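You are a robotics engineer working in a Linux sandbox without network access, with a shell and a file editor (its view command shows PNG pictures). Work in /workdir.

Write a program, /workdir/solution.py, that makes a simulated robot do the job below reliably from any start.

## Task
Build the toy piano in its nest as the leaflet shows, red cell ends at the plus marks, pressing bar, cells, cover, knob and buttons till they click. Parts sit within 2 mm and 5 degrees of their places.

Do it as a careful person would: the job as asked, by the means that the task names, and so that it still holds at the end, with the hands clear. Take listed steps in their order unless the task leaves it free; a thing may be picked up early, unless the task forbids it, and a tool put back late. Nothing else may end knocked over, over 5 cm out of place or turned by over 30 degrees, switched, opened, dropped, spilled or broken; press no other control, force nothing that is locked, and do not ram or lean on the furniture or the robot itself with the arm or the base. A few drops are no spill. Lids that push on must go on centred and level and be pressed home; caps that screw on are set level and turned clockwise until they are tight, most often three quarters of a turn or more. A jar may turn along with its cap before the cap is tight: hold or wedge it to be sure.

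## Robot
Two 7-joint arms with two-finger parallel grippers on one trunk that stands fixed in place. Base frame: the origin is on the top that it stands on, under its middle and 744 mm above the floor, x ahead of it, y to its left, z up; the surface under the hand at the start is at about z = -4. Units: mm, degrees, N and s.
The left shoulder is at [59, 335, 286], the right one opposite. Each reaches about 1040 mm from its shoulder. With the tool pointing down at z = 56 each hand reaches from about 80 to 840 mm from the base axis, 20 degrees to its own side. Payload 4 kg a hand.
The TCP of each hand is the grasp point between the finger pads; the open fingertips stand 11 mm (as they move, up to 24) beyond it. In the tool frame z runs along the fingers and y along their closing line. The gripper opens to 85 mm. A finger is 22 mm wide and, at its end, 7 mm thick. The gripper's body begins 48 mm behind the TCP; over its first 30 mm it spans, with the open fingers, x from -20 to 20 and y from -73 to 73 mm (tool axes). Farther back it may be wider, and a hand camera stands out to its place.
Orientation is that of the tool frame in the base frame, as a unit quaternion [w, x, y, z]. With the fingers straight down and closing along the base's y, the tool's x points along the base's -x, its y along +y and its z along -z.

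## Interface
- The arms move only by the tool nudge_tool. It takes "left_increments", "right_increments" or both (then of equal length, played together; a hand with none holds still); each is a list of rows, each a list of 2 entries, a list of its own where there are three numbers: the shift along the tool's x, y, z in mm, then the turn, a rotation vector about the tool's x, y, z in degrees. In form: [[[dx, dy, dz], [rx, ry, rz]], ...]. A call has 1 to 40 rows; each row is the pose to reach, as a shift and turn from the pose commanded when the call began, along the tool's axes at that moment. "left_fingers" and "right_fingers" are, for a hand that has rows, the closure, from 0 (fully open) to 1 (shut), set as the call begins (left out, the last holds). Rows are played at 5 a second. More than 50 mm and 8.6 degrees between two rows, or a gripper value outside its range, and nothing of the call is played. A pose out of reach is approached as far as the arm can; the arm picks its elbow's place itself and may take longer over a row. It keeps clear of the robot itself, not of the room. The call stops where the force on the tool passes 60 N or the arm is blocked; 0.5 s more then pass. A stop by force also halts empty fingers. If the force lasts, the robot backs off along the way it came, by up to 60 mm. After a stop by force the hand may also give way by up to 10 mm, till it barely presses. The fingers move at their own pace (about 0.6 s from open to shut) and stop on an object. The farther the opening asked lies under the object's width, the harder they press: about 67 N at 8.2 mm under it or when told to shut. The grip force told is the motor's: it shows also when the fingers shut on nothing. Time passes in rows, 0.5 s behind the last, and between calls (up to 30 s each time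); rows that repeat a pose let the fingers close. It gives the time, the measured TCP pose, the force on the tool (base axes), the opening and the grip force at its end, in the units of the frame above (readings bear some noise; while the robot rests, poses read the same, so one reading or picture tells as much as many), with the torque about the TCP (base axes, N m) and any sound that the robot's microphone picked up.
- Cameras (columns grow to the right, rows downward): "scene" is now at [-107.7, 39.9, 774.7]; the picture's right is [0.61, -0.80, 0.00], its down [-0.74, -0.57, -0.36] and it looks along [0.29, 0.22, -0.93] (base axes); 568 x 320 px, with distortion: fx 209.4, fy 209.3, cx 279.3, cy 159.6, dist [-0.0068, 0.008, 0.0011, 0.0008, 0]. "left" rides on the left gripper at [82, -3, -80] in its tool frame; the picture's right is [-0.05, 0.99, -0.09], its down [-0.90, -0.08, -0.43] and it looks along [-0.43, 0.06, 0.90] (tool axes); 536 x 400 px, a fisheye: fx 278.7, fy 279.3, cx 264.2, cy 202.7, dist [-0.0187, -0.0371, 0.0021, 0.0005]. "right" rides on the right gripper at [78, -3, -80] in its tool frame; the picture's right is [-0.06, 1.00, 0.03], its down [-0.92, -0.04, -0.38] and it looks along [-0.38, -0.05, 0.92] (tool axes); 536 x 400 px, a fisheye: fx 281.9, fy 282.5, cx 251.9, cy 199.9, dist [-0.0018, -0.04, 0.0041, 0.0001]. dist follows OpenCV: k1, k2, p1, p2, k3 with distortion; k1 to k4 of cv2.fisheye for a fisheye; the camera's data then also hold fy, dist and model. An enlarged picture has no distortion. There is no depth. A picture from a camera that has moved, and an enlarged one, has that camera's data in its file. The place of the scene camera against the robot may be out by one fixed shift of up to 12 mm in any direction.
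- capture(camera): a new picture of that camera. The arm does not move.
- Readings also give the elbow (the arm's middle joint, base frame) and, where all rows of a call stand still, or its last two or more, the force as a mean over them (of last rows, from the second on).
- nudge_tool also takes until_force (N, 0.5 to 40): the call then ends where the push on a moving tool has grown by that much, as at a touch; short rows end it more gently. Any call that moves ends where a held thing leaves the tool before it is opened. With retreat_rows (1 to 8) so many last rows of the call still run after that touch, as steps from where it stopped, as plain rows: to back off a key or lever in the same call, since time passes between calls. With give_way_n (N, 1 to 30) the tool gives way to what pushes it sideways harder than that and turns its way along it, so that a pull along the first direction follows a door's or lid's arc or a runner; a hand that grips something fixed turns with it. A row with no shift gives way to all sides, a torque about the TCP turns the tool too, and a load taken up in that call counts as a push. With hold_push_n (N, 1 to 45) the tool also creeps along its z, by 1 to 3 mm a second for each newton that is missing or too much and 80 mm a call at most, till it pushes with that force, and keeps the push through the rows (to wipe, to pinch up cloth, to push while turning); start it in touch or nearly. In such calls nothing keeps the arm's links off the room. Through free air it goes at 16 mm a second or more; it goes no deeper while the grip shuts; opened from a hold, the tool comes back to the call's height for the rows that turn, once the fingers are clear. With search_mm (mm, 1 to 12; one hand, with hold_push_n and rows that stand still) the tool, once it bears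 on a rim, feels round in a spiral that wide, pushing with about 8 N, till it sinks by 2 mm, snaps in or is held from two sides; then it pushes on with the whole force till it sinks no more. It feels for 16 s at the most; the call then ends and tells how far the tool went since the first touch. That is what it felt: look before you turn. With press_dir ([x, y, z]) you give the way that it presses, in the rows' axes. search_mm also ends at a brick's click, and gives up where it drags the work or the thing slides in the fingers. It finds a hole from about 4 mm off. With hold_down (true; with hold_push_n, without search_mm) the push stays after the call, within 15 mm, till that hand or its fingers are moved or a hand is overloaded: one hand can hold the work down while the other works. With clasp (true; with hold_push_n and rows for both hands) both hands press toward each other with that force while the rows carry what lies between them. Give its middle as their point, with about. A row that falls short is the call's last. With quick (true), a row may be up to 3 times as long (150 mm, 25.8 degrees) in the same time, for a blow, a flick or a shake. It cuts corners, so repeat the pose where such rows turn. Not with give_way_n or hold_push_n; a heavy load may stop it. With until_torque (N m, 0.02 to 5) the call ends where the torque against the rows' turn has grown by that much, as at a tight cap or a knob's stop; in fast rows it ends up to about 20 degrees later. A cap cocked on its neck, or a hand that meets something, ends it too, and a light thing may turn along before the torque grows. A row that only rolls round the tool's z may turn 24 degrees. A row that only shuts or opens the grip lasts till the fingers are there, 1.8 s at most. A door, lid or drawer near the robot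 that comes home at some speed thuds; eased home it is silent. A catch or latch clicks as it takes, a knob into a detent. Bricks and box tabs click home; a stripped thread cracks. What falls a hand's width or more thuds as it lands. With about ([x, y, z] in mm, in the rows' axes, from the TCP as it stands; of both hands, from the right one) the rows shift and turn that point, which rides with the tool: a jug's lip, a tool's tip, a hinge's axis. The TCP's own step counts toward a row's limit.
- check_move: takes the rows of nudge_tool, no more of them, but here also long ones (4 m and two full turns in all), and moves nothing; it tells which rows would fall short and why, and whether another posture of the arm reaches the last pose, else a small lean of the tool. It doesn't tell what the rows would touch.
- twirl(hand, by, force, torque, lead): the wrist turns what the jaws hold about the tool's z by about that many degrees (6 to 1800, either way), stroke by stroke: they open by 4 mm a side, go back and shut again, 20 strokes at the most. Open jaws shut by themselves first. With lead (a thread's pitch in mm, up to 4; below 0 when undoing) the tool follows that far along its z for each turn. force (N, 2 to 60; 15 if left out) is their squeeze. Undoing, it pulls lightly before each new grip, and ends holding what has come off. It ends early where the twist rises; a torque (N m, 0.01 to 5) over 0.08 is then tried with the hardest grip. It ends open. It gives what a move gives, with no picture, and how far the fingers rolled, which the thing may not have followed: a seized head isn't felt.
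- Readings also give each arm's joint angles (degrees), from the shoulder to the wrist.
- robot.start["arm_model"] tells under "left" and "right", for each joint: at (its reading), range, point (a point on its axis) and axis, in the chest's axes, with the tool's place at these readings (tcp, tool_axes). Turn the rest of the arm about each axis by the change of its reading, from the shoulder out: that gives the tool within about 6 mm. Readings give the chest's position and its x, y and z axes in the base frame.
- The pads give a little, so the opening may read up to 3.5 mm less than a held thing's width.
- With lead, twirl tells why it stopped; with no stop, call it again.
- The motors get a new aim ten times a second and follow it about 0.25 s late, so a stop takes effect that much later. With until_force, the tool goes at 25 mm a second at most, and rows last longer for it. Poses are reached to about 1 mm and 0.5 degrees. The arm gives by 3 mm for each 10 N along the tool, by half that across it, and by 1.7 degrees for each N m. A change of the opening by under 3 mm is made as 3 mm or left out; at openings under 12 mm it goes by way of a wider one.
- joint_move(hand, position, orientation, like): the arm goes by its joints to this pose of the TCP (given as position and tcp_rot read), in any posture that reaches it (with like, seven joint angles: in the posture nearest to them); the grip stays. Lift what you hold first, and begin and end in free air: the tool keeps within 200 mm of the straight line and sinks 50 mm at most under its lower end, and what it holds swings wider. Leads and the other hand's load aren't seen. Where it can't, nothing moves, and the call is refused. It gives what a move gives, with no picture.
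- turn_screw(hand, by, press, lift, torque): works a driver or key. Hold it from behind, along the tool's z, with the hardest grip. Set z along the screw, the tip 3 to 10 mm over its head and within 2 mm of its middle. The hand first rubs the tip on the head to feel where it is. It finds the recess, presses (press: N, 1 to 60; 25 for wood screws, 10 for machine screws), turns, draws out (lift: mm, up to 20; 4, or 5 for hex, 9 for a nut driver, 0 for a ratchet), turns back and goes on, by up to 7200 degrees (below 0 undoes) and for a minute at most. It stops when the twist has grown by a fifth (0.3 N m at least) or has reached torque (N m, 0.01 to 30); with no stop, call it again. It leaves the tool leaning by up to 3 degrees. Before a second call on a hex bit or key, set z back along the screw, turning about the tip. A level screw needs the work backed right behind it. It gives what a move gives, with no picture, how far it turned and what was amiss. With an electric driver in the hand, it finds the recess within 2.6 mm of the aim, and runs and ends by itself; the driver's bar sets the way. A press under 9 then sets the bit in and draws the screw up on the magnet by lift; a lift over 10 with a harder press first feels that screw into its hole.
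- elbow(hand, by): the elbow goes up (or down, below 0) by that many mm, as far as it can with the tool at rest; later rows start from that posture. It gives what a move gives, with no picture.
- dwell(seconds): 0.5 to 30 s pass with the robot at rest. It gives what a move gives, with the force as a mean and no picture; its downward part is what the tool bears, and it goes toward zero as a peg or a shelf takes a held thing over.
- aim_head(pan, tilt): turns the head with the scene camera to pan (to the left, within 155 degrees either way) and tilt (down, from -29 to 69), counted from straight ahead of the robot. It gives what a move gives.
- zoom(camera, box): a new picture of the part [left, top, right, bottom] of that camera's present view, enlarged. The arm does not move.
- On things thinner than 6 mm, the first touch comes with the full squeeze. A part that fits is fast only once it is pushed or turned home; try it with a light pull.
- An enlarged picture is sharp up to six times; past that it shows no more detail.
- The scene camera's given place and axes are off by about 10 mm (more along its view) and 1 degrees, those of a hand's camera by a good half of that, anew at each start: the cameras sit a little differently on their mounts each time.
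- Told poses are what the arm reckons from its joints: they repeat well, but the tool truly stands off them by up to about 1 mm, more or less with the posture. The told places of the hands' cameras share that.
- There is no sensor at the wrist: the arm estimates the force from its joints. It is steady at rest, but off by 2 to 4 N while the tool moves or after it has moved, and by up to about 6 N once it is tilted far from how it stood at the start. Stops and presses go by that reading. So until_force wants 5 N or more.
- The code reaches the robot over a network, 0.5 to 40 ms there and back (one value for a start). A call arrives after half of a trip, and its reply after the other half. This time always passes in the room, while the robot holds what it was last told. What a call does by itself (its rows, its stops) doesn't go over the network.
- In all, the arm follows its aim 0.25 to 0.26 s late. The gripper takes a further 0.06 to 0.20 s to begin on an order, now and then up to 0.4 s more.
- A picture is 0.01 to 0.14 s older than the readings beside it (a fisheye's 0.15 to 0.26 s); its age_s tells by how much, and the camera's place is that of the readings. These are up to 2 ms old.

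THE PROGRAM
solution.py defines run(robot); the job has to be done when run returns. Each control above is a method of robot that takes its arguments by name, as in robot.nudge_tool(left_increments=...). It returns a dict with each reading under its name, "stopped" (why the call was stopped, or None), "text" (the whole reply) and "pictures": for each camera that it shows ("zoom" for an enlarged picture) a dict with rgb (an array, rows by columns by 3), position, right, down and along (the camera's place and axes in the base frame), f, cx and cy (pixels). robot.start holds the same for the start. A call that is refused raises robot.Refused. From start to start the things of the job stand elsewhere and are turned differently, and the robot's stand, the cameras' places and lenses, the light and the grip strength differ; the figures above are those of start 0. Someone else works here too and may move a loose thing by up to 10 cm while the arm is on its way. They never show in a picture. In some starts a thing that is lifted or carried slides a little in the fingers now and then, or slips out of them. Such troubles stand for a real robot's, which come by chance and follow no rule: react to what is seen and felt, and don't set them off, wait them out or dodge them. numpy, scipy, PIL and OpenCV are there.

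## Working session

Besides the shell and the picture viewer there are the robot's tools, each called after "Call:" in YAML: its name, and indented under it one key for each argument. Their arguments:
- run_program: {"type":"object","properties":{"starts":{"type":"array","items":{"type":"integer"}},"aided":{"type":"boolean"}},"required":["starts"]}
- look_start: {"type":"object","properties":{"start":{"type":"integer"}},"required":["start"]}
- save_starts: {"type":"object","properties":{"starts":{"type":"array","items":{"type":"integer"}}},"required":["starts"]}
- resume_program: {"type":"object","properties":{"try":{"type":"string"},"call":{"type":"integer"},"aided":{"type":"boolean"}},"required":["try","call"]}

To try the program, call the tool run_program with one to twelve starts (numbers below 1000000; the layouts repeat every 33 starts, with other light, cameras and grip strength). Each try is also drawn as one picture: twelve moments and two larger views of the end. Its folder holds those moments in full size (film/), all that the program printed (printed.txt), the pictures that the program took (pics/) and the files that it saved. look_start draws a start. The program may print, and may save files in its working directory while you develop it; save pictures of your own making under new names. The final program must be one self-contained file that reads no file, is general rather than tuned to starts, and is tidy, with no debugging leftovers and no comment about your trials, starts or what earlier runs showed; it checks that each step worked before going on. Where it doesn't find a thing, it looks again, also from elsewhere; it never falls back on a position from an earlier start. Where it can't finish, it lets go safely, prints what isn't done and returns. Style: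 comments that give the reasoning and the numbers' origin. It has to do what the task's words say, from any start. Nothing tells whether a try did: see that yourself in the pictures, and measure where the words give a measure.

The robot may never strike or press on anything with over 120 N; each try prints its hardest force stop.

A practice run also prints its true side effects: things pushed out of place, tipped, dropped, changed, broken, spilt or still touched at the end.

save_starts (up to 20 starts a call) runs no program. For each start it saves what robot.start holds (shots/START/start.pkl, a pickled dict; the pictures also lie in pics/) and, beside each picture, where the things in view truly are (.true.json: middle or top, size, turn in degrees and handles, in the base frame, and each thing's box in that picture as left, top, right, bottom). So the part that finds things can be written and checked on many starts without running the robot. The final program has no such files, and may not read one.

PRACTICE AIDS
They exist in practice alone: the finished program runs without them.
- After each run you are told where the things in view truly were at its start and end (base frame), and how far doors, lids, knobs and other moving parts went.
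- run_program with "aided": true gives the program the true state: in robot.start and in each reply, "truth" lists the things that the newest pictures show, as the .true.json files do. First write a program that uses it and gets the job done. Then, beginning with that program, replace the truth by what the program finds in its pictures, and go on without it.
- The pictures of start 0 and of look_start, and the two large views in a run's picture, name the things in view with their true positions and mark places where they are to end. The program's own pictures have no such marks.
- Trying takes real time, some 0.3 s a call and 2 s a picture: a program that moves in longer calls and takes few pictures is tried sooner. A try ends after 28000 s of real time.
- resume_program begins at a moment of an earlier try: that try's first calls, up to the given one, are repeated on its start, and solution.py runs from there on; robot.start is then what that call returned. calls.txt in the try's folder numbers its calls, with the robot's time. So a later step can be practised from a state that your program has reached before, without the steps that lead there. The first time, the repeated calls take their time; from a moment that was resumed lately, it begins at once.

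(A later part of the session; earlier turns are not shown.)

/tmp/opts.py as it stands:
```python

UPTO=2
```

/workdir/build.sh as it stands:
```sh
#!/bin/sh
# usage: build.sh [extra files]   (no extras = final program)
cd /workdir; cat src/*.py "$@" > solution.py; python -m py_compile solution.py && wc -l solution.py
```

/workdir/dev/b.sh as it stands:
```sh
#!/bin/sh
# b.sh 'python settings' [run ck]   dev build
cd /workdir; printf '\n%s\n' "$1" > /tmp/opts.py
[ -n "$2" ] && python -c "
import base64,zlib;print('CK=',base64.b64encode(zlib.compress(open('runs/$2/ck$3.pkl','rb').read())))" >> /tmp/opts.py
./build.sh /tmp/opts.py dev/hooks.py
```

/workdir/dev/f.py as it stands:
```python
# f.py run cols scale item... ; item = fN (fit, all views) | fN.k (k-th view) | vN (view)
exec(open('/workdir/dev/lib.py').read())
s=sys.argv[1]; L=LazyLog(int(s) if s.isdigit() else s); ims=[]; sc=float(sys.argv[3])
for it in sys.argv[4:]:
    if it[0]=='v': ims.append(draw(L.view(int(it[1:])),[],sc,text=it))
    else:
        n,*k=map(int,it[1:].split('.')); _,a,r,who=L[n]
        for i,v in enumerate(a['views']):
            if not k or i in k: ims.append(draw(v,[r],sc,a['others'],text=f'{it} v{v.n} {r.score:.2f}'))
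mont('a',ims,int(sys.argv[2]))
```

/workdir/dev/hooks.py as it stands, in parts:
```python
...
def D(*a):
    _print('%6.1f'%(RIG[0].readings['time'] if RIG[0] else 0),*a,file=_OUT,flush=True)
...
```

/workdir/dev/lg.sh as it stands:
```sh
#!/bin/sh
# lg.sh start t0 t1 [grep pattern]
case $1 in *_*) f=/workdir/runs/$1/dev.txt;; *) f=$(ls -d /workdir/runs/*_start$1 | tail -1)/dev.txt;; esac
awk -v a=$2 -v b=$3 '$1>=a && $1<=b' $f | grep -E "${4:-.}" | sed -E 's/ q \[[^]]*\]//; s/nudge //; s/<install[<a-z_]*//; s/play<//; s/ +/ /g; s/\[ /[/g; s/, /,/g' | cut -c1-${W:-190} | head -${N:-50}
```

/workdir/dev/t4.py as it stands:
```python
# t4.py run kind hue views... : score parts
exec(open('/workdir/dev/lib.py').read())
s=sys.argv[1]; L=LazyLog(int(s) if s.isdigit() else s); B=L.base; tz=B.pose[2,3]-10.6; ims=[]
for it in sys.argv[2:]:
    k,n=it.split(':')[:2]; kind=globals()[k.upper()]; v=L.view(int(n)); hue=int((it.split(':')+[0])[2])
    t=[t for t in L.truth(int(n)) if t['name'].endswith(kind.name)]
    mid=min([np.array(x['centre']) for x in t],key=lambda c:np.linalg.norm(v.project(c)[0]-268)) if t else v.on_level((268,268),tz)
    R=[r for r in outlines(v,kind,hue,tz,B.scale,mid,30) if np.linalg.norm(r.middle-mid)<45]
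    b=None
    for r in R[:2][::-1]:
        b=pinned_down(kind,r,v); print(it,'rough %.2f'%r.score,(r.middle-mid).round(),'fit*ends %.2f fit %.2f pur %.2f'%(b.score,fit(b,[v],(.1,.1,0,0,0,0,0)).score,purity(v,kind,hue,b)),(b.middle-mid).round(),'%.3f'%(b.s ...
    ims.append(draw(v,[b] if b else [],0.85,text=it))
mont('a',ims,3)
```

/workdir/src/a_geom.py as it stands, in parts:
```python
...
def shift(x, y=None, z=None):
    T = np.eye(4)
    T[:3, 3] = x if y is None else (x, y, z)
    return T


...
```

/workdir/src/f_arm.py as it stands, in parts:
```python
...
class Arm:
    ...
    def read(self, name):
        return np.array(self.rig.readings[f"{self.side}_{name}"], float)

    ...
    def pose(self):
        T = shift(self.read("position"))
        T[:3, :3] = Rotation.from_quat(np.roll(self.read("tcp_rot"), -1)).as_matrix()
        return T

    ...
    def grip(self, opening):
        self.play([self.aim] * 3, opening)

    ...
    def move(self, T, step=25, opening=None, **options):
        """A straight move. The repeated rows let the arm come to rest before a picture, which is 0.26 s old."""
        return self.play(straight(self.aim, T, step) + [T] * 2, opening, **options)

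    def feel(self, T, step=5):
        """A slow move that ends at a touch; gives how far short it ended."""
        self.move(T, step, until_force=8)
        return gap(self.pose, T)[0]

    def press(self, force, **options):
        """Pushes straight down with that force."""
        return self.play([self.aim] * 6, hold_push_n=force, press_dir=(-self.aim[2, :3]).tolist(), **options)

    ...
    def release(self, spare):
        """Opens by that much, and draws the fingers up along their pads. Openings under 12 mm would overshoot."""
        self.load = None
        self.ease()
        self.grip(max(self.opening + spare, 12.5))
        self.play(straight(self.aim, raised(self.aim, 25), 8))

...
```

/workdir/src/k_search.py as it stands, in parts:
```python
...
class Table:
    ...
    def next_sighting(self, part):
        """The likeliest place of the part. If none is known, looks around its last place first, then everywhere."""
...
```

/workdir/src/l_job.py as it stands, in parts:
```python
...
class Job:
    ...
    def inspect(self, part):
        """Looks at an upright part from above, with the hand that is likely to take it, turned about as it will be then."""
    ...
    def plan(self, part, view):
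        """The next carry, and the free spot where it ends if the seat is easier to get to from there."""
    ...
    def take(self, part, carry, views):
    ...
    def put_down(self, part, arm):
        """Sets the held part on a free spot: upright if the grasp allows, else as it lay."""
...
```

Call:
run_program:
  starts: [2,4,5]
  aided: true

```text
start 2: the program ran to its end; ended at 543 s after 218 calls; force stops 0; side effects: none; picture: runs/014_start2/film.png
truly, at the start (base frame, mm): contact board middle [419.0, -106.0, 10.0], turned -86.0 degrees; dome strip middle [473.0, -110.0, 11.0], turned -94.0 degrees; red piano key middle [222.0, 404.0, 3.0], turned 110.0 degrees; orange piano key middle [333.0, 257.0, 6.0], turned 100.0 degrees; yellow piano key middle [268.0, 195.0, 6.0], turned 106.0 degrees; green piano key middle [431.0, 260.0, 6.0], turned 8.0 degrees; teal piano key middle [344.0, 131.0, 6.0], turned -109.0 degrees; blue piano key middle [587.0, 209.0, 3.0], turned 154.0 degrees; purple piano key middle [396.0, 380.0, 6.0], turned -79.0 degrees; pink piano key middle [182.0, 128.0, 3.0], turned 23.0 degrees; large speaker middle [445.0, -556.0, 2.0], turned 63.0 degrees; key bar middle [512.0, -128.0, 13.0], turned 79.0 degrees; dry cell middle [358.0, -311.0, 12.0], turned 87.0 degrees; dry cell middle [353.0, -397.0, 12.0], turned 87.0 degrees; dry cell middle [275.0, -543.0, 3.0], turned -38.0 degrees; piano cover middle [182.0, -415.0, 19.0], turned -97.0 degrees
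truly, at the end (base frame, mm): contact board middle [233.0, -91.0, 9.0], turned -94.0 degrees; dome strip middle [230.0, -91.0, 20.0], turned 83.0 degrees; red piano key middle [222.0, 404.0, 3.0], turned 110.0 degrees; orange piano key middle [333.0, 257.0, 6.0], turned 100.0 degrees; yellow piano key middle [268.0, 195.0, 6.0], turned 106.0 degrees; green piano key middle [431.0, 260.0, 6.0], turned 8.0 degrees; teal piano key middle [344.0, 131.0, 6.0], turned -109.0 degrees; blue piano key middle [587.0, 209.0, 3.0], turned 154.0 degrees; purple piano key middle [396.0, 380.0, 6.0], turned -79.0 degrees; pink piano key middle [182.0, 128.0, 3.0], turned 23.0 degrees; large speaker middle [445.0, -556.0, 2.0], turned 63.0 degrees; key bar middle [512.0, -128.0, 13.0], turned 79.0 degrees; dry cell middle [358.0, -311.0, 12.0], turned 87.0 degrees; dry cell middle [353.0, -397.0, 12.0], turned 87.0 degrees; dry cell middle [275.0, -543.0, 3.0], turned -38.0 degrees; piano cover middle [182.0, -415.0, 19.0], turned -97.0 degrees
dome strip: it slipped out of the fingers
dome strip: the fingers met something beside it
dome strip: it slipped out of the fingers
dome strip: it is not where it was seen
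dome strip: it is not where it was seen
dome strip: it is not where it was seen
dome strip: it is not where it was seen
dome strip: it is not where it was seen
dome strip: it is not where it was seen
dome strip: it is not where it was seen
dome strip: it is not where it was seen
dome strip: it is not where it was seen
dome strip: it is not where it was seen
dome strip: it is not where it was seen
dome strip: it is not where it was seen
dome strip: it is not where it was seen
Stopped, as the dome strip could not be fitted. Not fitted: dome strip, red key, orange key, yellow key, green key, teal key, blue key, purple key, pink key, key bar, speaker, cell 1, cell 2, cell 3, cover, purple knob, red button, yellow button, green button.

start 4: the program ran to its end; ended at 201 s after 101 calls; force stops 0; side effects: none; picture: runs/014_start4/film.png
truly, at the start (base frame, mm): contact board middle [486.0, 157.0, 13.0], turned 76.0 degrees; dome strip middle [533.0, 146.0, 14.0], turned -100.0 degrees; red piano key middle [662.0, 421.0, 6.0], turned -80.0 degrees; orange piano key middle [529.0, 673.0, 6.0], turned 103.0 degrees; yellow piano key middle [475.0, 387.0, 10.0], turned 67.0 degrees; green piano key middle [493.0, 430.0, 10.0], turned -123.0 degrees; teal piano key middle [224.0, 319.0, 6.0], turned -23.0 degrees; blue piano key middle [429.0, 578.0, 10.0], turned 56.0 degrees; purple piano key middle [375.0, 385.0, 10.0], turned -120.0 degrees; pink piano key middle [434.0, 508.0, 10.0], turned -105.0 degrees; large speaker middle [290.0, -22.0, 5.0], turned 96.0 degrees; key bar middle [578.0, 114.0, 16.0], turned 72.0 degrees; dry cell middle [451.0, -138.0, 12.0], turned 40.0 degrees; dry cell middle [347.0, -140.0, 6.0], turned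 7.0 degrees; dry cell middle [338.0, -273.0, 12.0], turned -51.0 degrees; piano cover middle [148.0, -119.0, 23.0], turned -90.0 degrees
truly, at the end (base frame, mm): contact board middle [293.0, 190.0, 13.0], turned 80.0 degrees; dome strip middle [293.0, 190.0, 19.0], turned -100.0 degrees; red piano key middle [662.0, 421.0, 6.0], turned -80.0 degrees; orange piano key middle [529.0, 673.0, 6.0], turned 103.0 degrees; yellow piano key middle [475.0, 387.0, 10.0], turned 67.0 degrees; green piano key middle [493.0, 430.0, 10.0], turned -123.0 degrees; teal piano key middle [224.0, 319.0, 6.0], turned -23.0 degrees; blue piano key middle [429.0, 578.0, 10.0], turned 56.0 degrees; purple piano key middle [375.0, 385.0, 10.0], turned -120.0 degrees; pink piano key middle [434.0, 508.0, 10.0], turned -105.0 degrees; large speaker middle [290.0, -22.0, 5.0], turned 96.0 degrees; key bar middle [578.0, 114.0, 16.0], turned 72.0 degrees; dry cell middle [451.0, -138.0, 12.0], turned 40.0 degrees; dry cell middle [347.0, -140.0, 6.0], turned 7.0 degrees; dry cell middle [338.0, -273.0, 12.0], turned -51.0 degrees; piano cover middle [148.0, -119.0, 23.0], turned -90.0 degrees
The piano is built.

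start 5: the program ran to its end; ended at 211 s after 105 calls; force stops 0; side effects: none; picture: runs/014_start5/film.png
truly, at the start (base frame, mm): contact board middle [510.0, 309.0, 13.0], turned 74.0 degrees; dome strip middle [560.0, 297.0, 14.0], turned -105.0 degrees; red piano key middle [569.0, 519.0, 10.0], turned -132.0 degrees; orange piano key middle [188.0, 508.0, 6.0], turned 152.0 degrees; yellow piano key middle [721.0, 536.0, 6.0], turned -155.0 degrees; green piano key middle [552.0, 795.0, 6.0], turned 70.0 degrees; teal piano key middle [408.0, 576.0, 10.0], turned 179.0 degrees; blue piano key middle [568.0, 627.0, 10.0], turned 64.0 degrees; purple piano key middle [467.0, 726.0, 10.0], turned 146.0 degrees; pink piano key middle [622.0, 682.0, 10.0], turned -122.0 degrees; large speaker middle [259.0, -29.0, 5.0], turned 126.0 degrees; key bar middle [611.0, 300.0, 16.0], turned 75.0 degrees; dry cell middle [429.0, 122.0, 11.0], turned -88.0 degrees; dry cell middle [308.0, 103.0, 6.0], turned 77.0 degrees; dry cell middle [363.0, -35.0, 11.0], turned 93.0 degrees; piano cover middle [173.0, 90.0, 21.0], turned -102.0 degrees
truly, at the end (base frame, mm): contact board middle [337.0, 360.0, 12.0], turned -104.0 degrees; dome strip middle [338.0, 359.0, 17.0], turned 76.0 degrees; red piano key middle [569.0, 519.0, 10.0], turned -132.0 degrees; orange piano key middle [188.0, 508.0, 6.0], turned 152.0 degrees; yellow piano key middle [721.0, 536.0, 6.0], turned -155.0 degrees; green piano key middle [552.0, 795.0, 6.0], turned 70.0 degrees; teal piano key middle [408.0, 576.0, 10.0], turned 179.0 degrees; blue piano key middle [568.0, 627.0, 10.0], turned 64.0 degrees; purple piano key middle [467.0, 726.0, 10.0],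 turned 146.0 degrees; pink piano key middle [622.0, 682.0, 10.0], turned -122.0 degrees; large speaker middle [259.0, -29.0, 5.0], turned 126.0 degrees; key bar middle [611.0, 300.0, 16.0], turned 75.0 degrees; dry cell middle [429.0, 122.0, 11.0], turned -88.0 degrees; dry cell middle [308.0, 103.0, 6.0], turned 77.0 degrees; dry cell middle [363.0, -35.0, 11.0], turned 93.0 degrees; piano cover middle [173.0, 90.0, 21.0], turned -102.0 degrees
The piano is built.
```

```bash
cd /workdir && W=210 N=40 dev/lg.sh 014_start2 150 330 "TRY|PLAN|SETB|FALLEN|STOP|close_on|fly<travel<(insert|set_aside)"
```

```text
 158.8 TRY ck75 dome strip 
 174.7 PLAN dome strip [472.68 -110.48 9.41] tilt 0 left Grip [0 0] 16 0 0 0 
 187.1 c86 l grip<close_on<take 3 p [473.4,-109.8,27.9] F [-0.7,2.4,4.9] o 13.9 6.4 
 191.5 c87 l fly<travel<insert 19 p [377.4,-117.3,128.5] F [0.6,1.0,-1.2] o 12.8 3.0 
 195.8 c88 l fly<travel<insert 19 p [232.3,-91.7,129.9] F [1.0,1.2,-1.3] o 12.8 3.0 
 198.0 SETBACK dome strip: it slipped out of the fingers
 200.5 TRY ck91 dome strip astray
 213.7 FALLEN #71 dome strip [33,34,35] sc 0.61 n 2107 [232.46 -91.69 14. ] up [-0. -0.01 1. ] cpu 11 [([232.0,-91.0,15.0],0)]
 213.7 PLAN dome strip [232.46 -91.69 14. ] tilt 1 left Grip [0 0] 16 0 10 47 
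 236.5 c104 l move<feel<take 5 {'until_force': 8} p [232.2,-90.0,43.7] F [0.2,1.2,-0.1] o 24.0 0.1 STOP stopped in row 3 (left hand): the force on the tool changed by as much as was asked; the commanded pose no
 236.5 SETBACK dome strip: the fingers met something beside it
 238.9 TRY ck106 dome strip astray
 248.7 FALLEN #85 dome strip [37,38,39] sc 0.44 n 2095 [232.41 -91.87 13.53] up [0. -0.01 1. ] cpu 10 [([232.0,-91.0,15.0],0)]
 248.7 PLAN dome strip [232.41 -91.87 13.53] tilt 1 left Pinch [-42. 0. 1.4] 16 90 0 21 
 272.7 c118 l grip<close_on<take 3 p [229.9,-132.4,36.1] F [1.3,1.8,2.9] o 13.6 5.2 
 274.5 c119 l fly<travel<set_aside 18 p [229.1,-132.3,81.6] F [0.4,1.7,-0.7] o 12.1 0.0 STOP stopped in row 5 (left hand): the held thing left the tool; the commanded pose is now the measured one {'stopped in r
 274.5 SETBACK dome strip: it slipped out of the fingers
 277.0 TRY ck121 dome strip astray
 288.3 FALLEN #99 dome strip [41,42,43] sc 0.28 n 1557 [385.65 -99.87 29.13] up [0.01 0.96 -0.28] cpu 9 []
 288.3 SETBACK dome strip: it is not where it was seen
 288.3 TRY ck128 dome strip astray
 306.1 FALLEN #110 dome strip [45,46,47] sc 0.13 n 1084 [511.33 -132.65 10.34] up [-0. 0.51 -0.86] cpu 9 []
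 306.1 SETBACK dome strip: it is not where it was seen
 306.1 TRY ck135 dome strip astray
 323.7 FALLEN #121 dome strip [49,50,51] sc 0.15 n 1005 [508.85 -139.09 10.19] up [-0.01 0.33 -0.94] cpu 8 []
 323.7 SETBACK dome strip: it is not where it was seen
 323.7 TRY ck142 dome strip astray
```

```bash
cd /workdir && W=170 dev/lg.sh 014_start2 181 201 "view|fit#| c[0-9]"; python dev/f.py 014_start2 4 0.75 v29 v30 v31 v32 f71 v41
```

```text
 182.1 c82 l move<feel<take 8 {'until_force': 8} p [472.5,-109.9,43.6] F [1.0,0.5,-0.7] o 23.6 0.2 
 182.1 view 31 left take<advance
 182.1 fit#58 take<advance [30,31] sc 0.78 n 1363 d [0.25 -0.51 0.41] [-0. -0. -0.] s 0.982
 182.1 fit#59 take<advance [30,31] sc 0.80 n 1364 d [0. -0.02 -0.23] [-0.12 0.38 -0.12] curl [8]
 182.1 fit#60 take<advance [31] sc 0.90 n 619 d [0.1 -0.13 0.07] [0.03 -0.03 0.04] s 0.982
 184.2 c84 l move<feel<take 5 {'until_force': 8} p [473.3,-109.9,33.4] F [-0.1,0.2,-0.7] o 23.6 0.0 
 185.8 c85 l move<feel<take 5 {'until_force': 8} p [473.2,-109.6,25.5] F [-0.3,0.6,0.8] o 23.6 0.1 
 187.1 c86 l grip<close_on<take 3 p [473.4,-109.8,27.9] F [-0.7,2.4,4.9] o 13.9 6.4 
 191.5 c87 l fly<travel<insert 19 p [377.4,-117.3,128.5] F [0.6,1.0,-1.2] o 12.8 3.0 
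 195.8 c88 l fly<travel<insert 19 p [232.3,-91.7,129.9] F [1.0,1.2,-1.3] o 12.8 3.0 
 198.0 c89 l move<insert<advance 8 p [231.2,-91.6,64.4] F [0.4,1.5,0.2] o 12.8 2.2 
 199.1 c90 l grip<release<let_go 3 p [231.3,-91.6,64.4] F [-0.2,0.9,0.0] o 16.8 0.0 
 200.5 c91 l release<let_go 4 p [232.0,-91.6,90.4] F [0.2,0.3,0.1] o 16.8 0.0 
```

View /workdir/v/a.png

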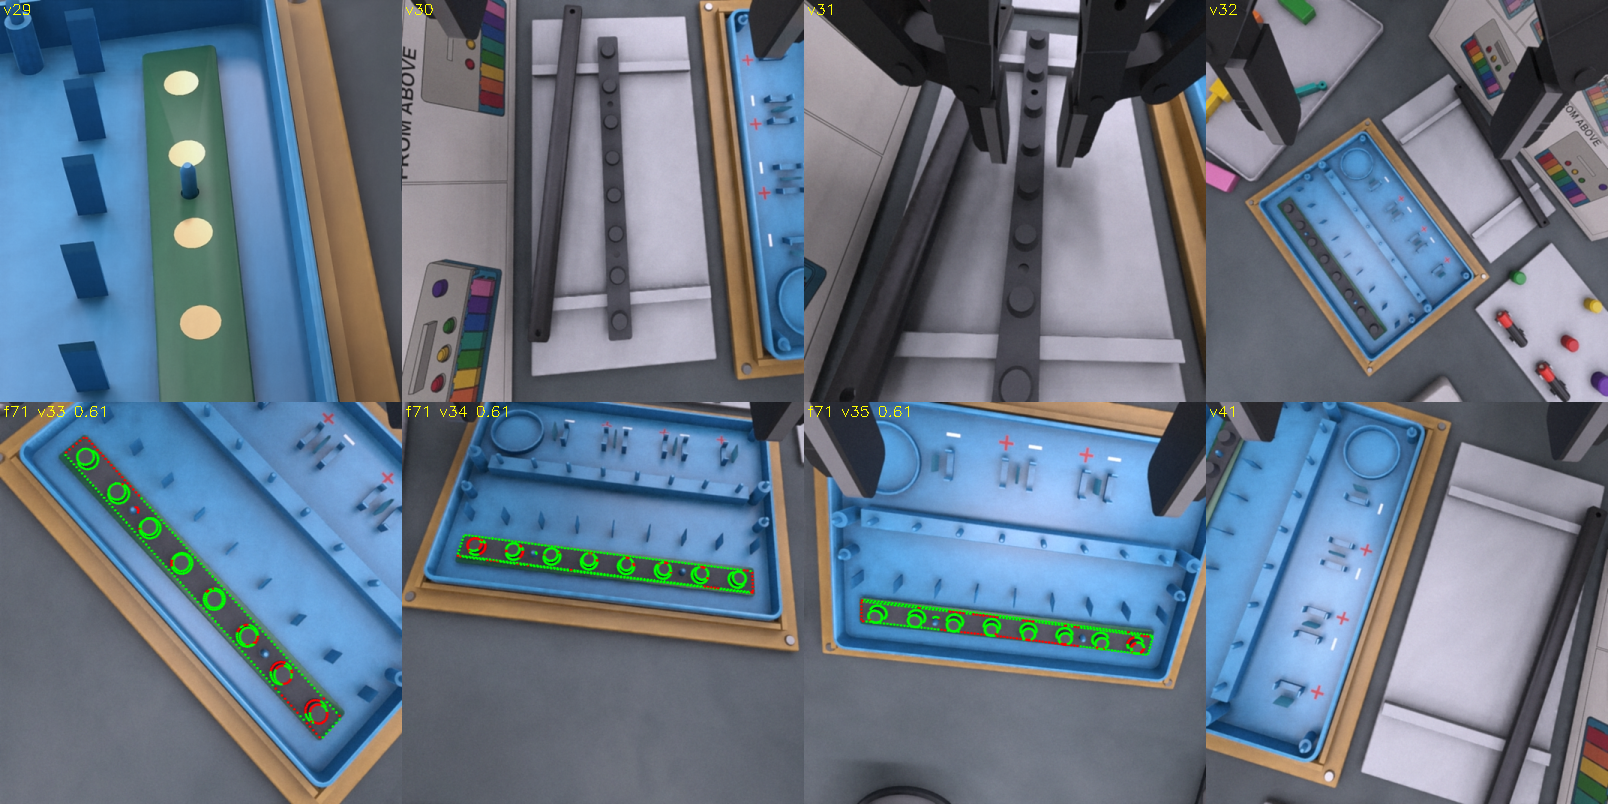

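```bash
cd /workdir && ls runs/014_start2/ck* | head -30 | tr '\n' ' '; ls -la runs/014_start2/ck75.pkl; cat > /tmp/x.py <<'E'
def trial(arm,T,w,name):
    def st(tag): D('X',name,tag,'dz %.1f'%(arm.pose[2,3]-T[2,3]),'Fz %.1f'%arm.read('ft_force')[2],'o-w %.1f'%(arm.opening-w),arm.read('grip_force'))
    for mode in ('plain','touch','push6','push15','two','hover0.3','hover0.8'):
        arm.grip(w+8); arm.move(shift(Z*6)@T)
        if mode=='plain': arm.feel(T,3)
        else: arm.feel(shift(Z*-5)@T,1.5)
        st(mode+' down')
        if mode.startswith('push'):
            f=int(mode[4:]); arm.press(f); st('pressed'); arm.press(f,opening=w-3.5)
        elif mode=='two':
            arm.grip(w+2.5); st('half'); arm.grip(w-3.5)
        elif mode.startswith('hover'):
            z=arm.pose[2,3]+float(mode[5:])
            for _ in range(12):
                if arm.pose[2,3]<z: arm.move(shift(Z*0.4)@arm.aim)
            st('up'); arm.grip(w-3.5)
        else: arm.grip(w-3.5)
        st('closed'); arm.move(shift(Z*8)@arm.aim); st('LIFTED'); arm.feel(T,3)
    arm.release(8)
def resumed(job):
    part=job.parts[0]; part.body=job.table.next_sighting(part); v=job.inspect(part); c,_=job.plan(part,v[0]); job.take(part,c,v); job.put_down(part,c.manner.arm)
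    Arm.close_on=lambda *a:None
    for part in job.parts[:2]:
        if not part.located: part.body=job.table.next_sighting(part)
        v=job.inspect(part); c,_=job.plan(part,v[0]); job.take(part,c,v); arm=c.manner.arm; arm.load=None
        trial(arm,part.body.pose@c.take,c.manner.grip.width*part.body.scale,part.name[:4])
E
grep -m1 TRY runs/014_start2/dev.txt
```

```text
runs/014_start2/ck106.pkl runs/014_start2/ck121.pkl runs/014_start2/ck128.pkl runs/014_start2/ck135.pkl runs/014_start2/ck142.pkl runs/014_start2/ck149.pkl runs/014_start2/ck158.pkl runs/014_start2/ck165.pkl runs/014_start2/ck172.pkl runs/014_start2/ck179.pkl runs/014_start2/ck186.pkl runs/014_start2/ck193.pkl runs/014_start2/ck200.pkl runs/014_start2/ck207.pkl runs/014_start2/ck50.pkl runs/014_start2/ck75.pkl runs/014_start2/ck91.pkl -rw-r--r-- 1 agent agent 2226134 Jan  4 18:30 runs/014_start2/ck75.pkl
 126.6 TRY ck50 contact board 
```

```bash
cd /workdir && dev/b.sh "$(cat /tmp/x.py)" 014_start2 50; ls -la solution.py
```

```text
2466 solution.py
-rw-r--r-- 1 agent agent 350002 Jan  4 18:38 solution.py
```

Call:
resume_program:
  try: "014_start2"
  call: 50

```text
start 2: the program ran to its end; ended at 355 s after 137 calls; force stops 0; side effects: the hand isn't clear of piano strip; picture: runs/015_start2/film.png
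truly, at the start (base frame, mm): contact board middle [419.0, -106.0, 10.0], turned -86.0 degrees; dome strip middle [473.0, -110.0, 11.0], turned -94.0 degrees; red piano key middle [222.0, 404.0, 3.0], turned 110.0 degrees; orange piano key middle [333.0, 257.0, 6.0], turned 100.0 degrees; yellow piano key middle [268.0, 195.0, 6.0], turned 106.0 degrees; green piano key middle [431.0, 260.0, 6.0], turned 8.0 degrees; teal piano key middle [344.0, 131.0, 6.0], turned -109.0 degrees; blue piano key middle [587.0, 209.0, 3.0], turned 154.0 degrees; purple piano key middle [396.0, 380.0, 6.0], turned -79.0 degrees; pink piano key middle [182.0, 128.0, 3.0], turned 23.0 degrees; large speaker middle [445.0, -556.0, 2.0], turned 63.0 degrees; key bar middle [512.0, -128.0, 13.0], turned 79.0 degrees; dry cell middle [358.0, -311.0, 12.0], turned 87.0 degrees; dry cell middle [353.0, -397.0, 12.0], turned 87.0 degrees; dry cell middle [275.0, -543.0, 3.0], turned -38.0 degrees; piano cover middle [182.0, -415.0, 19.0], turned -97.0 degrees
truly, at the end (base frame, mm): contact board middle [510.0, -402.0, -3.0], turned 90.0 degrees; dome strip middle [474.0, -108.0, 12.0], turned -95.0 degrees; red piano key middle [222.0, 404.0, 3.0], turned 110.0 degrees; orange piano key middle [333.0, 257.0, 6.0], turned 100.0 degrees; yellow piano key middle [268.0, 195.0, 6.0], turned 106.0 degrees; green piano key middle [431.0, 260.0, 6.0], turned 8.0 degrees; teal piano key middle [344.0, 131.0, 6.0], turned -109.0 degrees; blue piano key middle [587.0, 209.0, 3.0], turned 154.0 degrees; purple piano key middle [396.0, 380.0, 6.0], turned -79.0 degrees; pink piano key middle [182.0, 128.0, 3.0], turned 23.0 degrees; large speaker middle [445.0, -556.0, 2.0], turned 63.0 degrees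; key bar middle [512.0, -128.0, 13.0], turned 79.0 degrees; dry cell middle [358.0, -311.0, 12.0], turned 87.0 degrees; dry cell middle [353.0, -397.0, 12.0], turned 87.0 degrees; dry cell middle [275.0, -543.0, 3.0], turned -38.0 degrees; piano cover middle [182.0, -415.0, 19.0], turned -97.0 degrees
```

```bash
cd /workdir && grep -E " X |Error|PLAN|line" runs/015_start2/dev.txt | sed -E 's/^ *[0-9.]+ X //' | awk '/down/{printf "\n%s",$0; next} {$1=""; printf " |%s",$0}' | cut -c1-260
```

```text
 | PLAN contact board [ 419.88 -106.63 8.83] tilt 0 right Grip [14 0] 22 0 0 16 | c62 nudge r move<feel<set_aside 11 {'until_force': 8} p [510.4, -414.5, 20.3] F [-0.4, -0.3, 1.8] o 21.6 18.6 q [26, 58, 61, 106, -62, 57, -27] STOP stopped in row 8 (right hand)
cont plain down dz 1.7 Fz 4.7 o-w 8.0 0.5 | closed dz 3.3 Fz 8.4 o-w -3.2 0.1 | LIFTED dz 7.8 Fz 0.3 o-w -3.6 0.0 | c81 nudge r move<feel<trial 7 {'until_force': 8} p [511.1, -388.5, 19.7] F [-1.3, 1.1, 2.3] o 29.2 0.1 q [6, 44, 21, 106, -25, 35, 120] STOP sto
cont touch down dz 1.5 Fz 2.3 o-w 7.6 0.1 | closed dz 3.3 Fz 4.7 o-w -3.2 1.0 | LIFTED dz 9.4 Fz 1.4 o-w -3.6 0.0 | c84 nudge r move<feel<trial 6 {'until_force': 8} p [511.1, -387.8, 21.6] F [-2.1, 1.6, 3.2] o 18.4 0.1 q [6, 44, 20, 106, -24, 35, 119] STOP sto
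cont push6 down dz 1.5 Fz 2.0 o-w 7.6 0.2 | pressed dz 1.4 Fz 5.6 o-w 8.0 0.8 | closed dz 3.6 Fz 1.9 o-w -2.7 0.2 | LIFTED dz 11.2 Fz 1.2 o-w -3.2 0.1 | c94 nudge r move<feel<trial 7 {'until_force': 8} p [511.1, -387.4, 19.7] F [0.3, -0.2, 2.4] o 29.6 0.2 q [5
cont push15 down dz 1.5 Fz 2.4 o-w 8.0 0.2 | pressed dz 1.5 Fz 14.8 o-w 8.8 1.4 | closed dz 4.0 Fz 2.1 o-w -3.6 0.3 | LIFTED dz 11.2 Fz 1.6 o-w -3.2 0.0 | c98 nudge r move<feel<trial 6 {'until_force': 8} p [509.9, -387.9, 21.7] F [-2.3, 0.5, 3.1] o 18.4 0.2 q 
cont two down dz 1.5 Fz 1.7 o-w 8.0 0.2 | half dz 1.8 Fz 1.7 o-w 2.9 0.0 | closed dz 3.4 Fz 4.0 o-w -3.6 0.0 | LIFTED dz 9.4 Fz 0.2 o-w -3.6 0.0 | c105 nudge r move<feel<trial 6 {'until_force': 8} p [510.9, -387.9, 21.7] F [-2.0, 0.3, 2.0] o 18.4 0.2 q [5, 43,
cont hover0.3 down dz 1.7 Fz 0.3 o-w 7.6 0.2 | up dz 2.6 Fz 0.1 o-w 7.6 0.0 | closed dz 3.4 Fz 3.3 o-w -3.2 0.1 | LIFTED dz 10.6 Fz 0.1 o-w -3.2 0.1 | c114 nudge r move<feel<trial 6 {'until_force': 8} p [510.6, -388.4, 21.6] F [-1.6, -1.3, 2.3] o 18.4 0.2 q [4
cont hover0.8 down dz 1.7 Fz 1.4 o-w 8.0 0.6 | up dz 3.6 Fz 0.2 o-w 8.0 0.0 | closed dz 3.7 Fz 0.6 o-w -3.2 0.1 | LIFTED dz 11.2 Fz -0.8 o-w -3.2 0.1 | c125 nudge r move<feel<trial 6 {'until_force': 8} p [511.1, -388.1, 21.6] F [-1.6, 0.4, 3.7] o 18.4 0.3 q [4
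dome plain down dz 0.6 Fz 1.6 o-w 7.9 0.2 | closed dz 0.9 Fz 1.6 o-w -0.1 11.6 | LIFTED dz 7.2 Fz -1.5 o-w -0.1 11.5 | c145 nudge l move<feel<trial 10 {'until_force': 8} p [473.6, -109.7, 25.6] F [-0.6, 2.6, 0.0] o 23.6 0.1 q [59, 58, 26, 72, -27, 56, -114] ST
dome touch down dz 0.6 Fz 0.0 o-w 7.9 0.1 | closed dz 1.0 Fz 0.1 o-w -0.1 10.8 | LIFTED dz 8.6 Fz -0.9 o-w -0.1 10.9 | c151 nudge l move<feel<trial 10 {'until_force': 8} p [473.4, -109.0, 25.4] F [0.0, 1.2, -0.2] o 23.6 0.1 q [59, 58, 26, 72, -27, 57, -114] ST
dome push6 down dz 0.4 Fz -0.2 o-w 7.9 0.1 | pressed dz 0.3 Fz 6.1 o-w 7.9 0.6 | closed dz 0.8 Fz 5.6 o-w -0.1 17.8 | LIFTED dz 4.5 Fz -1.4 o-w -0.1 11.1 | c158 nudge l move<feel<trial 10 {'until_force': 8} p [473.3, -109.7, 25.5] F [-0.5, 1.4, 0.4] o 23.1 0.1
dome push15 down dz 0.5 Fz 0.4 o-w 7.4 0.1 | pressed dz 0.3 Fz 14.6 o-w 8.3 1.7 | closed dz 0.6 Fz 14.9 o-w -0.1 17.2 | LIFTED dz 0.8 Fz 2.3 o-w -0.1 11.7 | c165 nudge l move<feel<trial 9 {'until_force': 8} p [472.9, -109.5, 25.6] F [1.1, 2.1, -0.6] o 23.1 0.0
dome two down dz 0.6 Fz -0.6 o-w 7.4 0.0 | half dz 0.7 Fz -0.8 o-w 2.7 0.5 | closed dz 1.0 Fz 1.2 o-w -0.1 11.3 | LIFTED dz 8.7 Fz -1.6 o-w -0.1 11.4 | c172 nudge l move<feel<trial 10 {'until_force': 8} p [473.1, -109.9, 25.6] F [0.1, 1.6, 1.5] o 23.1 0.0 q [5
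dome hover0.3 down dz 0.6 Fz 1.5 o-w 7.4 0.0 | up dz 1.6 Fz 0.2 o-w 7.9 0.0 | closed dz 3.0 Fz 2.5 o-w -3.3 0.1 | LIFTED dz 9.0 Fz -1.2 o-w -3.3 0.0 | c180 nudge l move<feel<trial 8 {'until_force': 8} p [473.8, -109.7, 25.6] F [-0.4, 1.1, 0.3] o 23.1 0.1 q [59
dome hover0.8 down dz 0.6 Fz 0.3 o-w 7.4 0.1 | up dz 1.5 Fz -0.9 o-w 7.4 0.1 | closed dz 3.2 Fz 1.2 o-w -3.3 0.1 | LIFTED dz 9.5 Fz -0.9 o-w -3.3 0.0
```

```bash
cd /workdir && W=200 N=14 dev/lg.sh 014_start2 200 420 "spot.*strip"; N=3 dev/lg.sh 014_start2 200 550 "view.*survey"; python dev/t4.py 012_start4 board:21 2>&1 | tail -1;  dev/lg.sh 012_start4 135 152 "fit#|c[0-9].*take"
```

```text
 204.2 spot 32 dome strip 0.64[233 -92] 0.63[399 -96] 0.52[235 -92] 0.57[501 -168] 0.53[523 -60] 0.44[493 -220] 0.40[371 -250]
 213.7 spot 33 dome strip 0.67[231 -90] 0.49[231 -90] 0.52[227 -154] 0.44[227 -138] 0.36[231 -152] 0.35[227 -106] 0.36[233 -18] 0.36[237 -48]
 248.7 spot 37 dome strip 0.65[233 -90] 0.52[229 -152] 0.48[231 -106] 0.44[235 -44] 0.46[237 -44] 0.34[231 -126] 0.34[231 -46]
 288.3 spot 44 dome strip 0.62[512 -117] 0.57[402 -145] 0.59[406 -101] 0.53[234 -101] 0.56[498 -185] 0.49[410 -41] 0.53[240 -55] 0.40[242 -91]
 306.1 spot 48 dome strip 0.56[413 -95] 0.55[409 -139] 0.22[381 -155] 0.51[515 -119] 0.45[415 -39] 0.31[389 -21] 0.21[381 -117]
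 323.7 spot 52 dome strip 0.56[412 -97] 0.56[408 -149] 0.59[516 -117] 0.28[380 -161] 0.47[414 -43] 0.21[382 -119] 0.41[388 -251] 0.44[400 -195]
 341.5 spot 56 dome strip 0.62[515 -121] 0.55[407 -153] 0.58[411 -109] 0.24[385 -93] 0.32[379 -177] 0.55[525 -53] 0.49[413 -57]
 369.7 spot 60 dome strip 0.62[512 -137] 0.57[408 -153] 0.57[412 -109] 0.21[384 -121] 0.56[524 -67] 0.49[414 -45] 0.47[502 -191] 0.42[380 -253]
 389.1 spot 64 dome strip 0.62[511 -133] 0.60[407 -113] 0.52[411 -53] 0.53[235 -105] 0.54[539 -109] 0.55[501 -183] 0.43[375 -247]
 407.8 spot 68 dome strip 0.62[509 -134] 0.59[407 -104] 0.53[541 -78] 0.52[235 -102] 0.55[499 -186] 0.47[409 -54] 0.44[369 -246] 0.42[323 -242]
 204.2 view 32 left survey<next_sighting<advance
 138.1 fit#34 best_fit<best_fit<inspect [18] sc 0.96 n 440 d [-0.04 -0.02 -1.02] [-0.56 0. -0. ] s 1.024
 142.6 c52 l fly<travel<take 10 p [495.7,200.7,75.2] F [0.1,-0.9,1.3] o 30.9 0.1 
 144.5 c53 l move<feel<take 7 {'until_force': 8} p [496.7,199.6,53.9] F [0.0,-0.1,2.3] o 30.9 0.2 
 144.5 fit#36 take [18,19] sc 0.97 n 876 d [-0.06 0.07 0.2 ] [0. -0. -0.] s 1.024
 144.5 fit#37 best_fit<best_fit<take [18,19] sc 0.97 n 876 d [0.01 0.02 0.07] [0.9 -0.12 -0.03] s 1.024
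 144.5 fit#38 take [19] sc 0.99 n 436 d [-0. 0.05 0.02] [0. -0.01 -0.03] s 1.024
 146.1 c55 l move<feel<take 5 {'until_force': 8} p [496.9,199.5,43.2] F [0.2,0.5,1.9] o 30.9 0.1 
 147.7 c56 l move<feel<take 5 {'until_force': 8} p [496.6,198.9,35.2] F [0.0,0.1,1.8] o 30.9 0.1 
 149.8 c57 l grip<take 3 p [497.7,199.0,37.3] F [2.1,-3.3,6.2] o 19.0 0.0 
```

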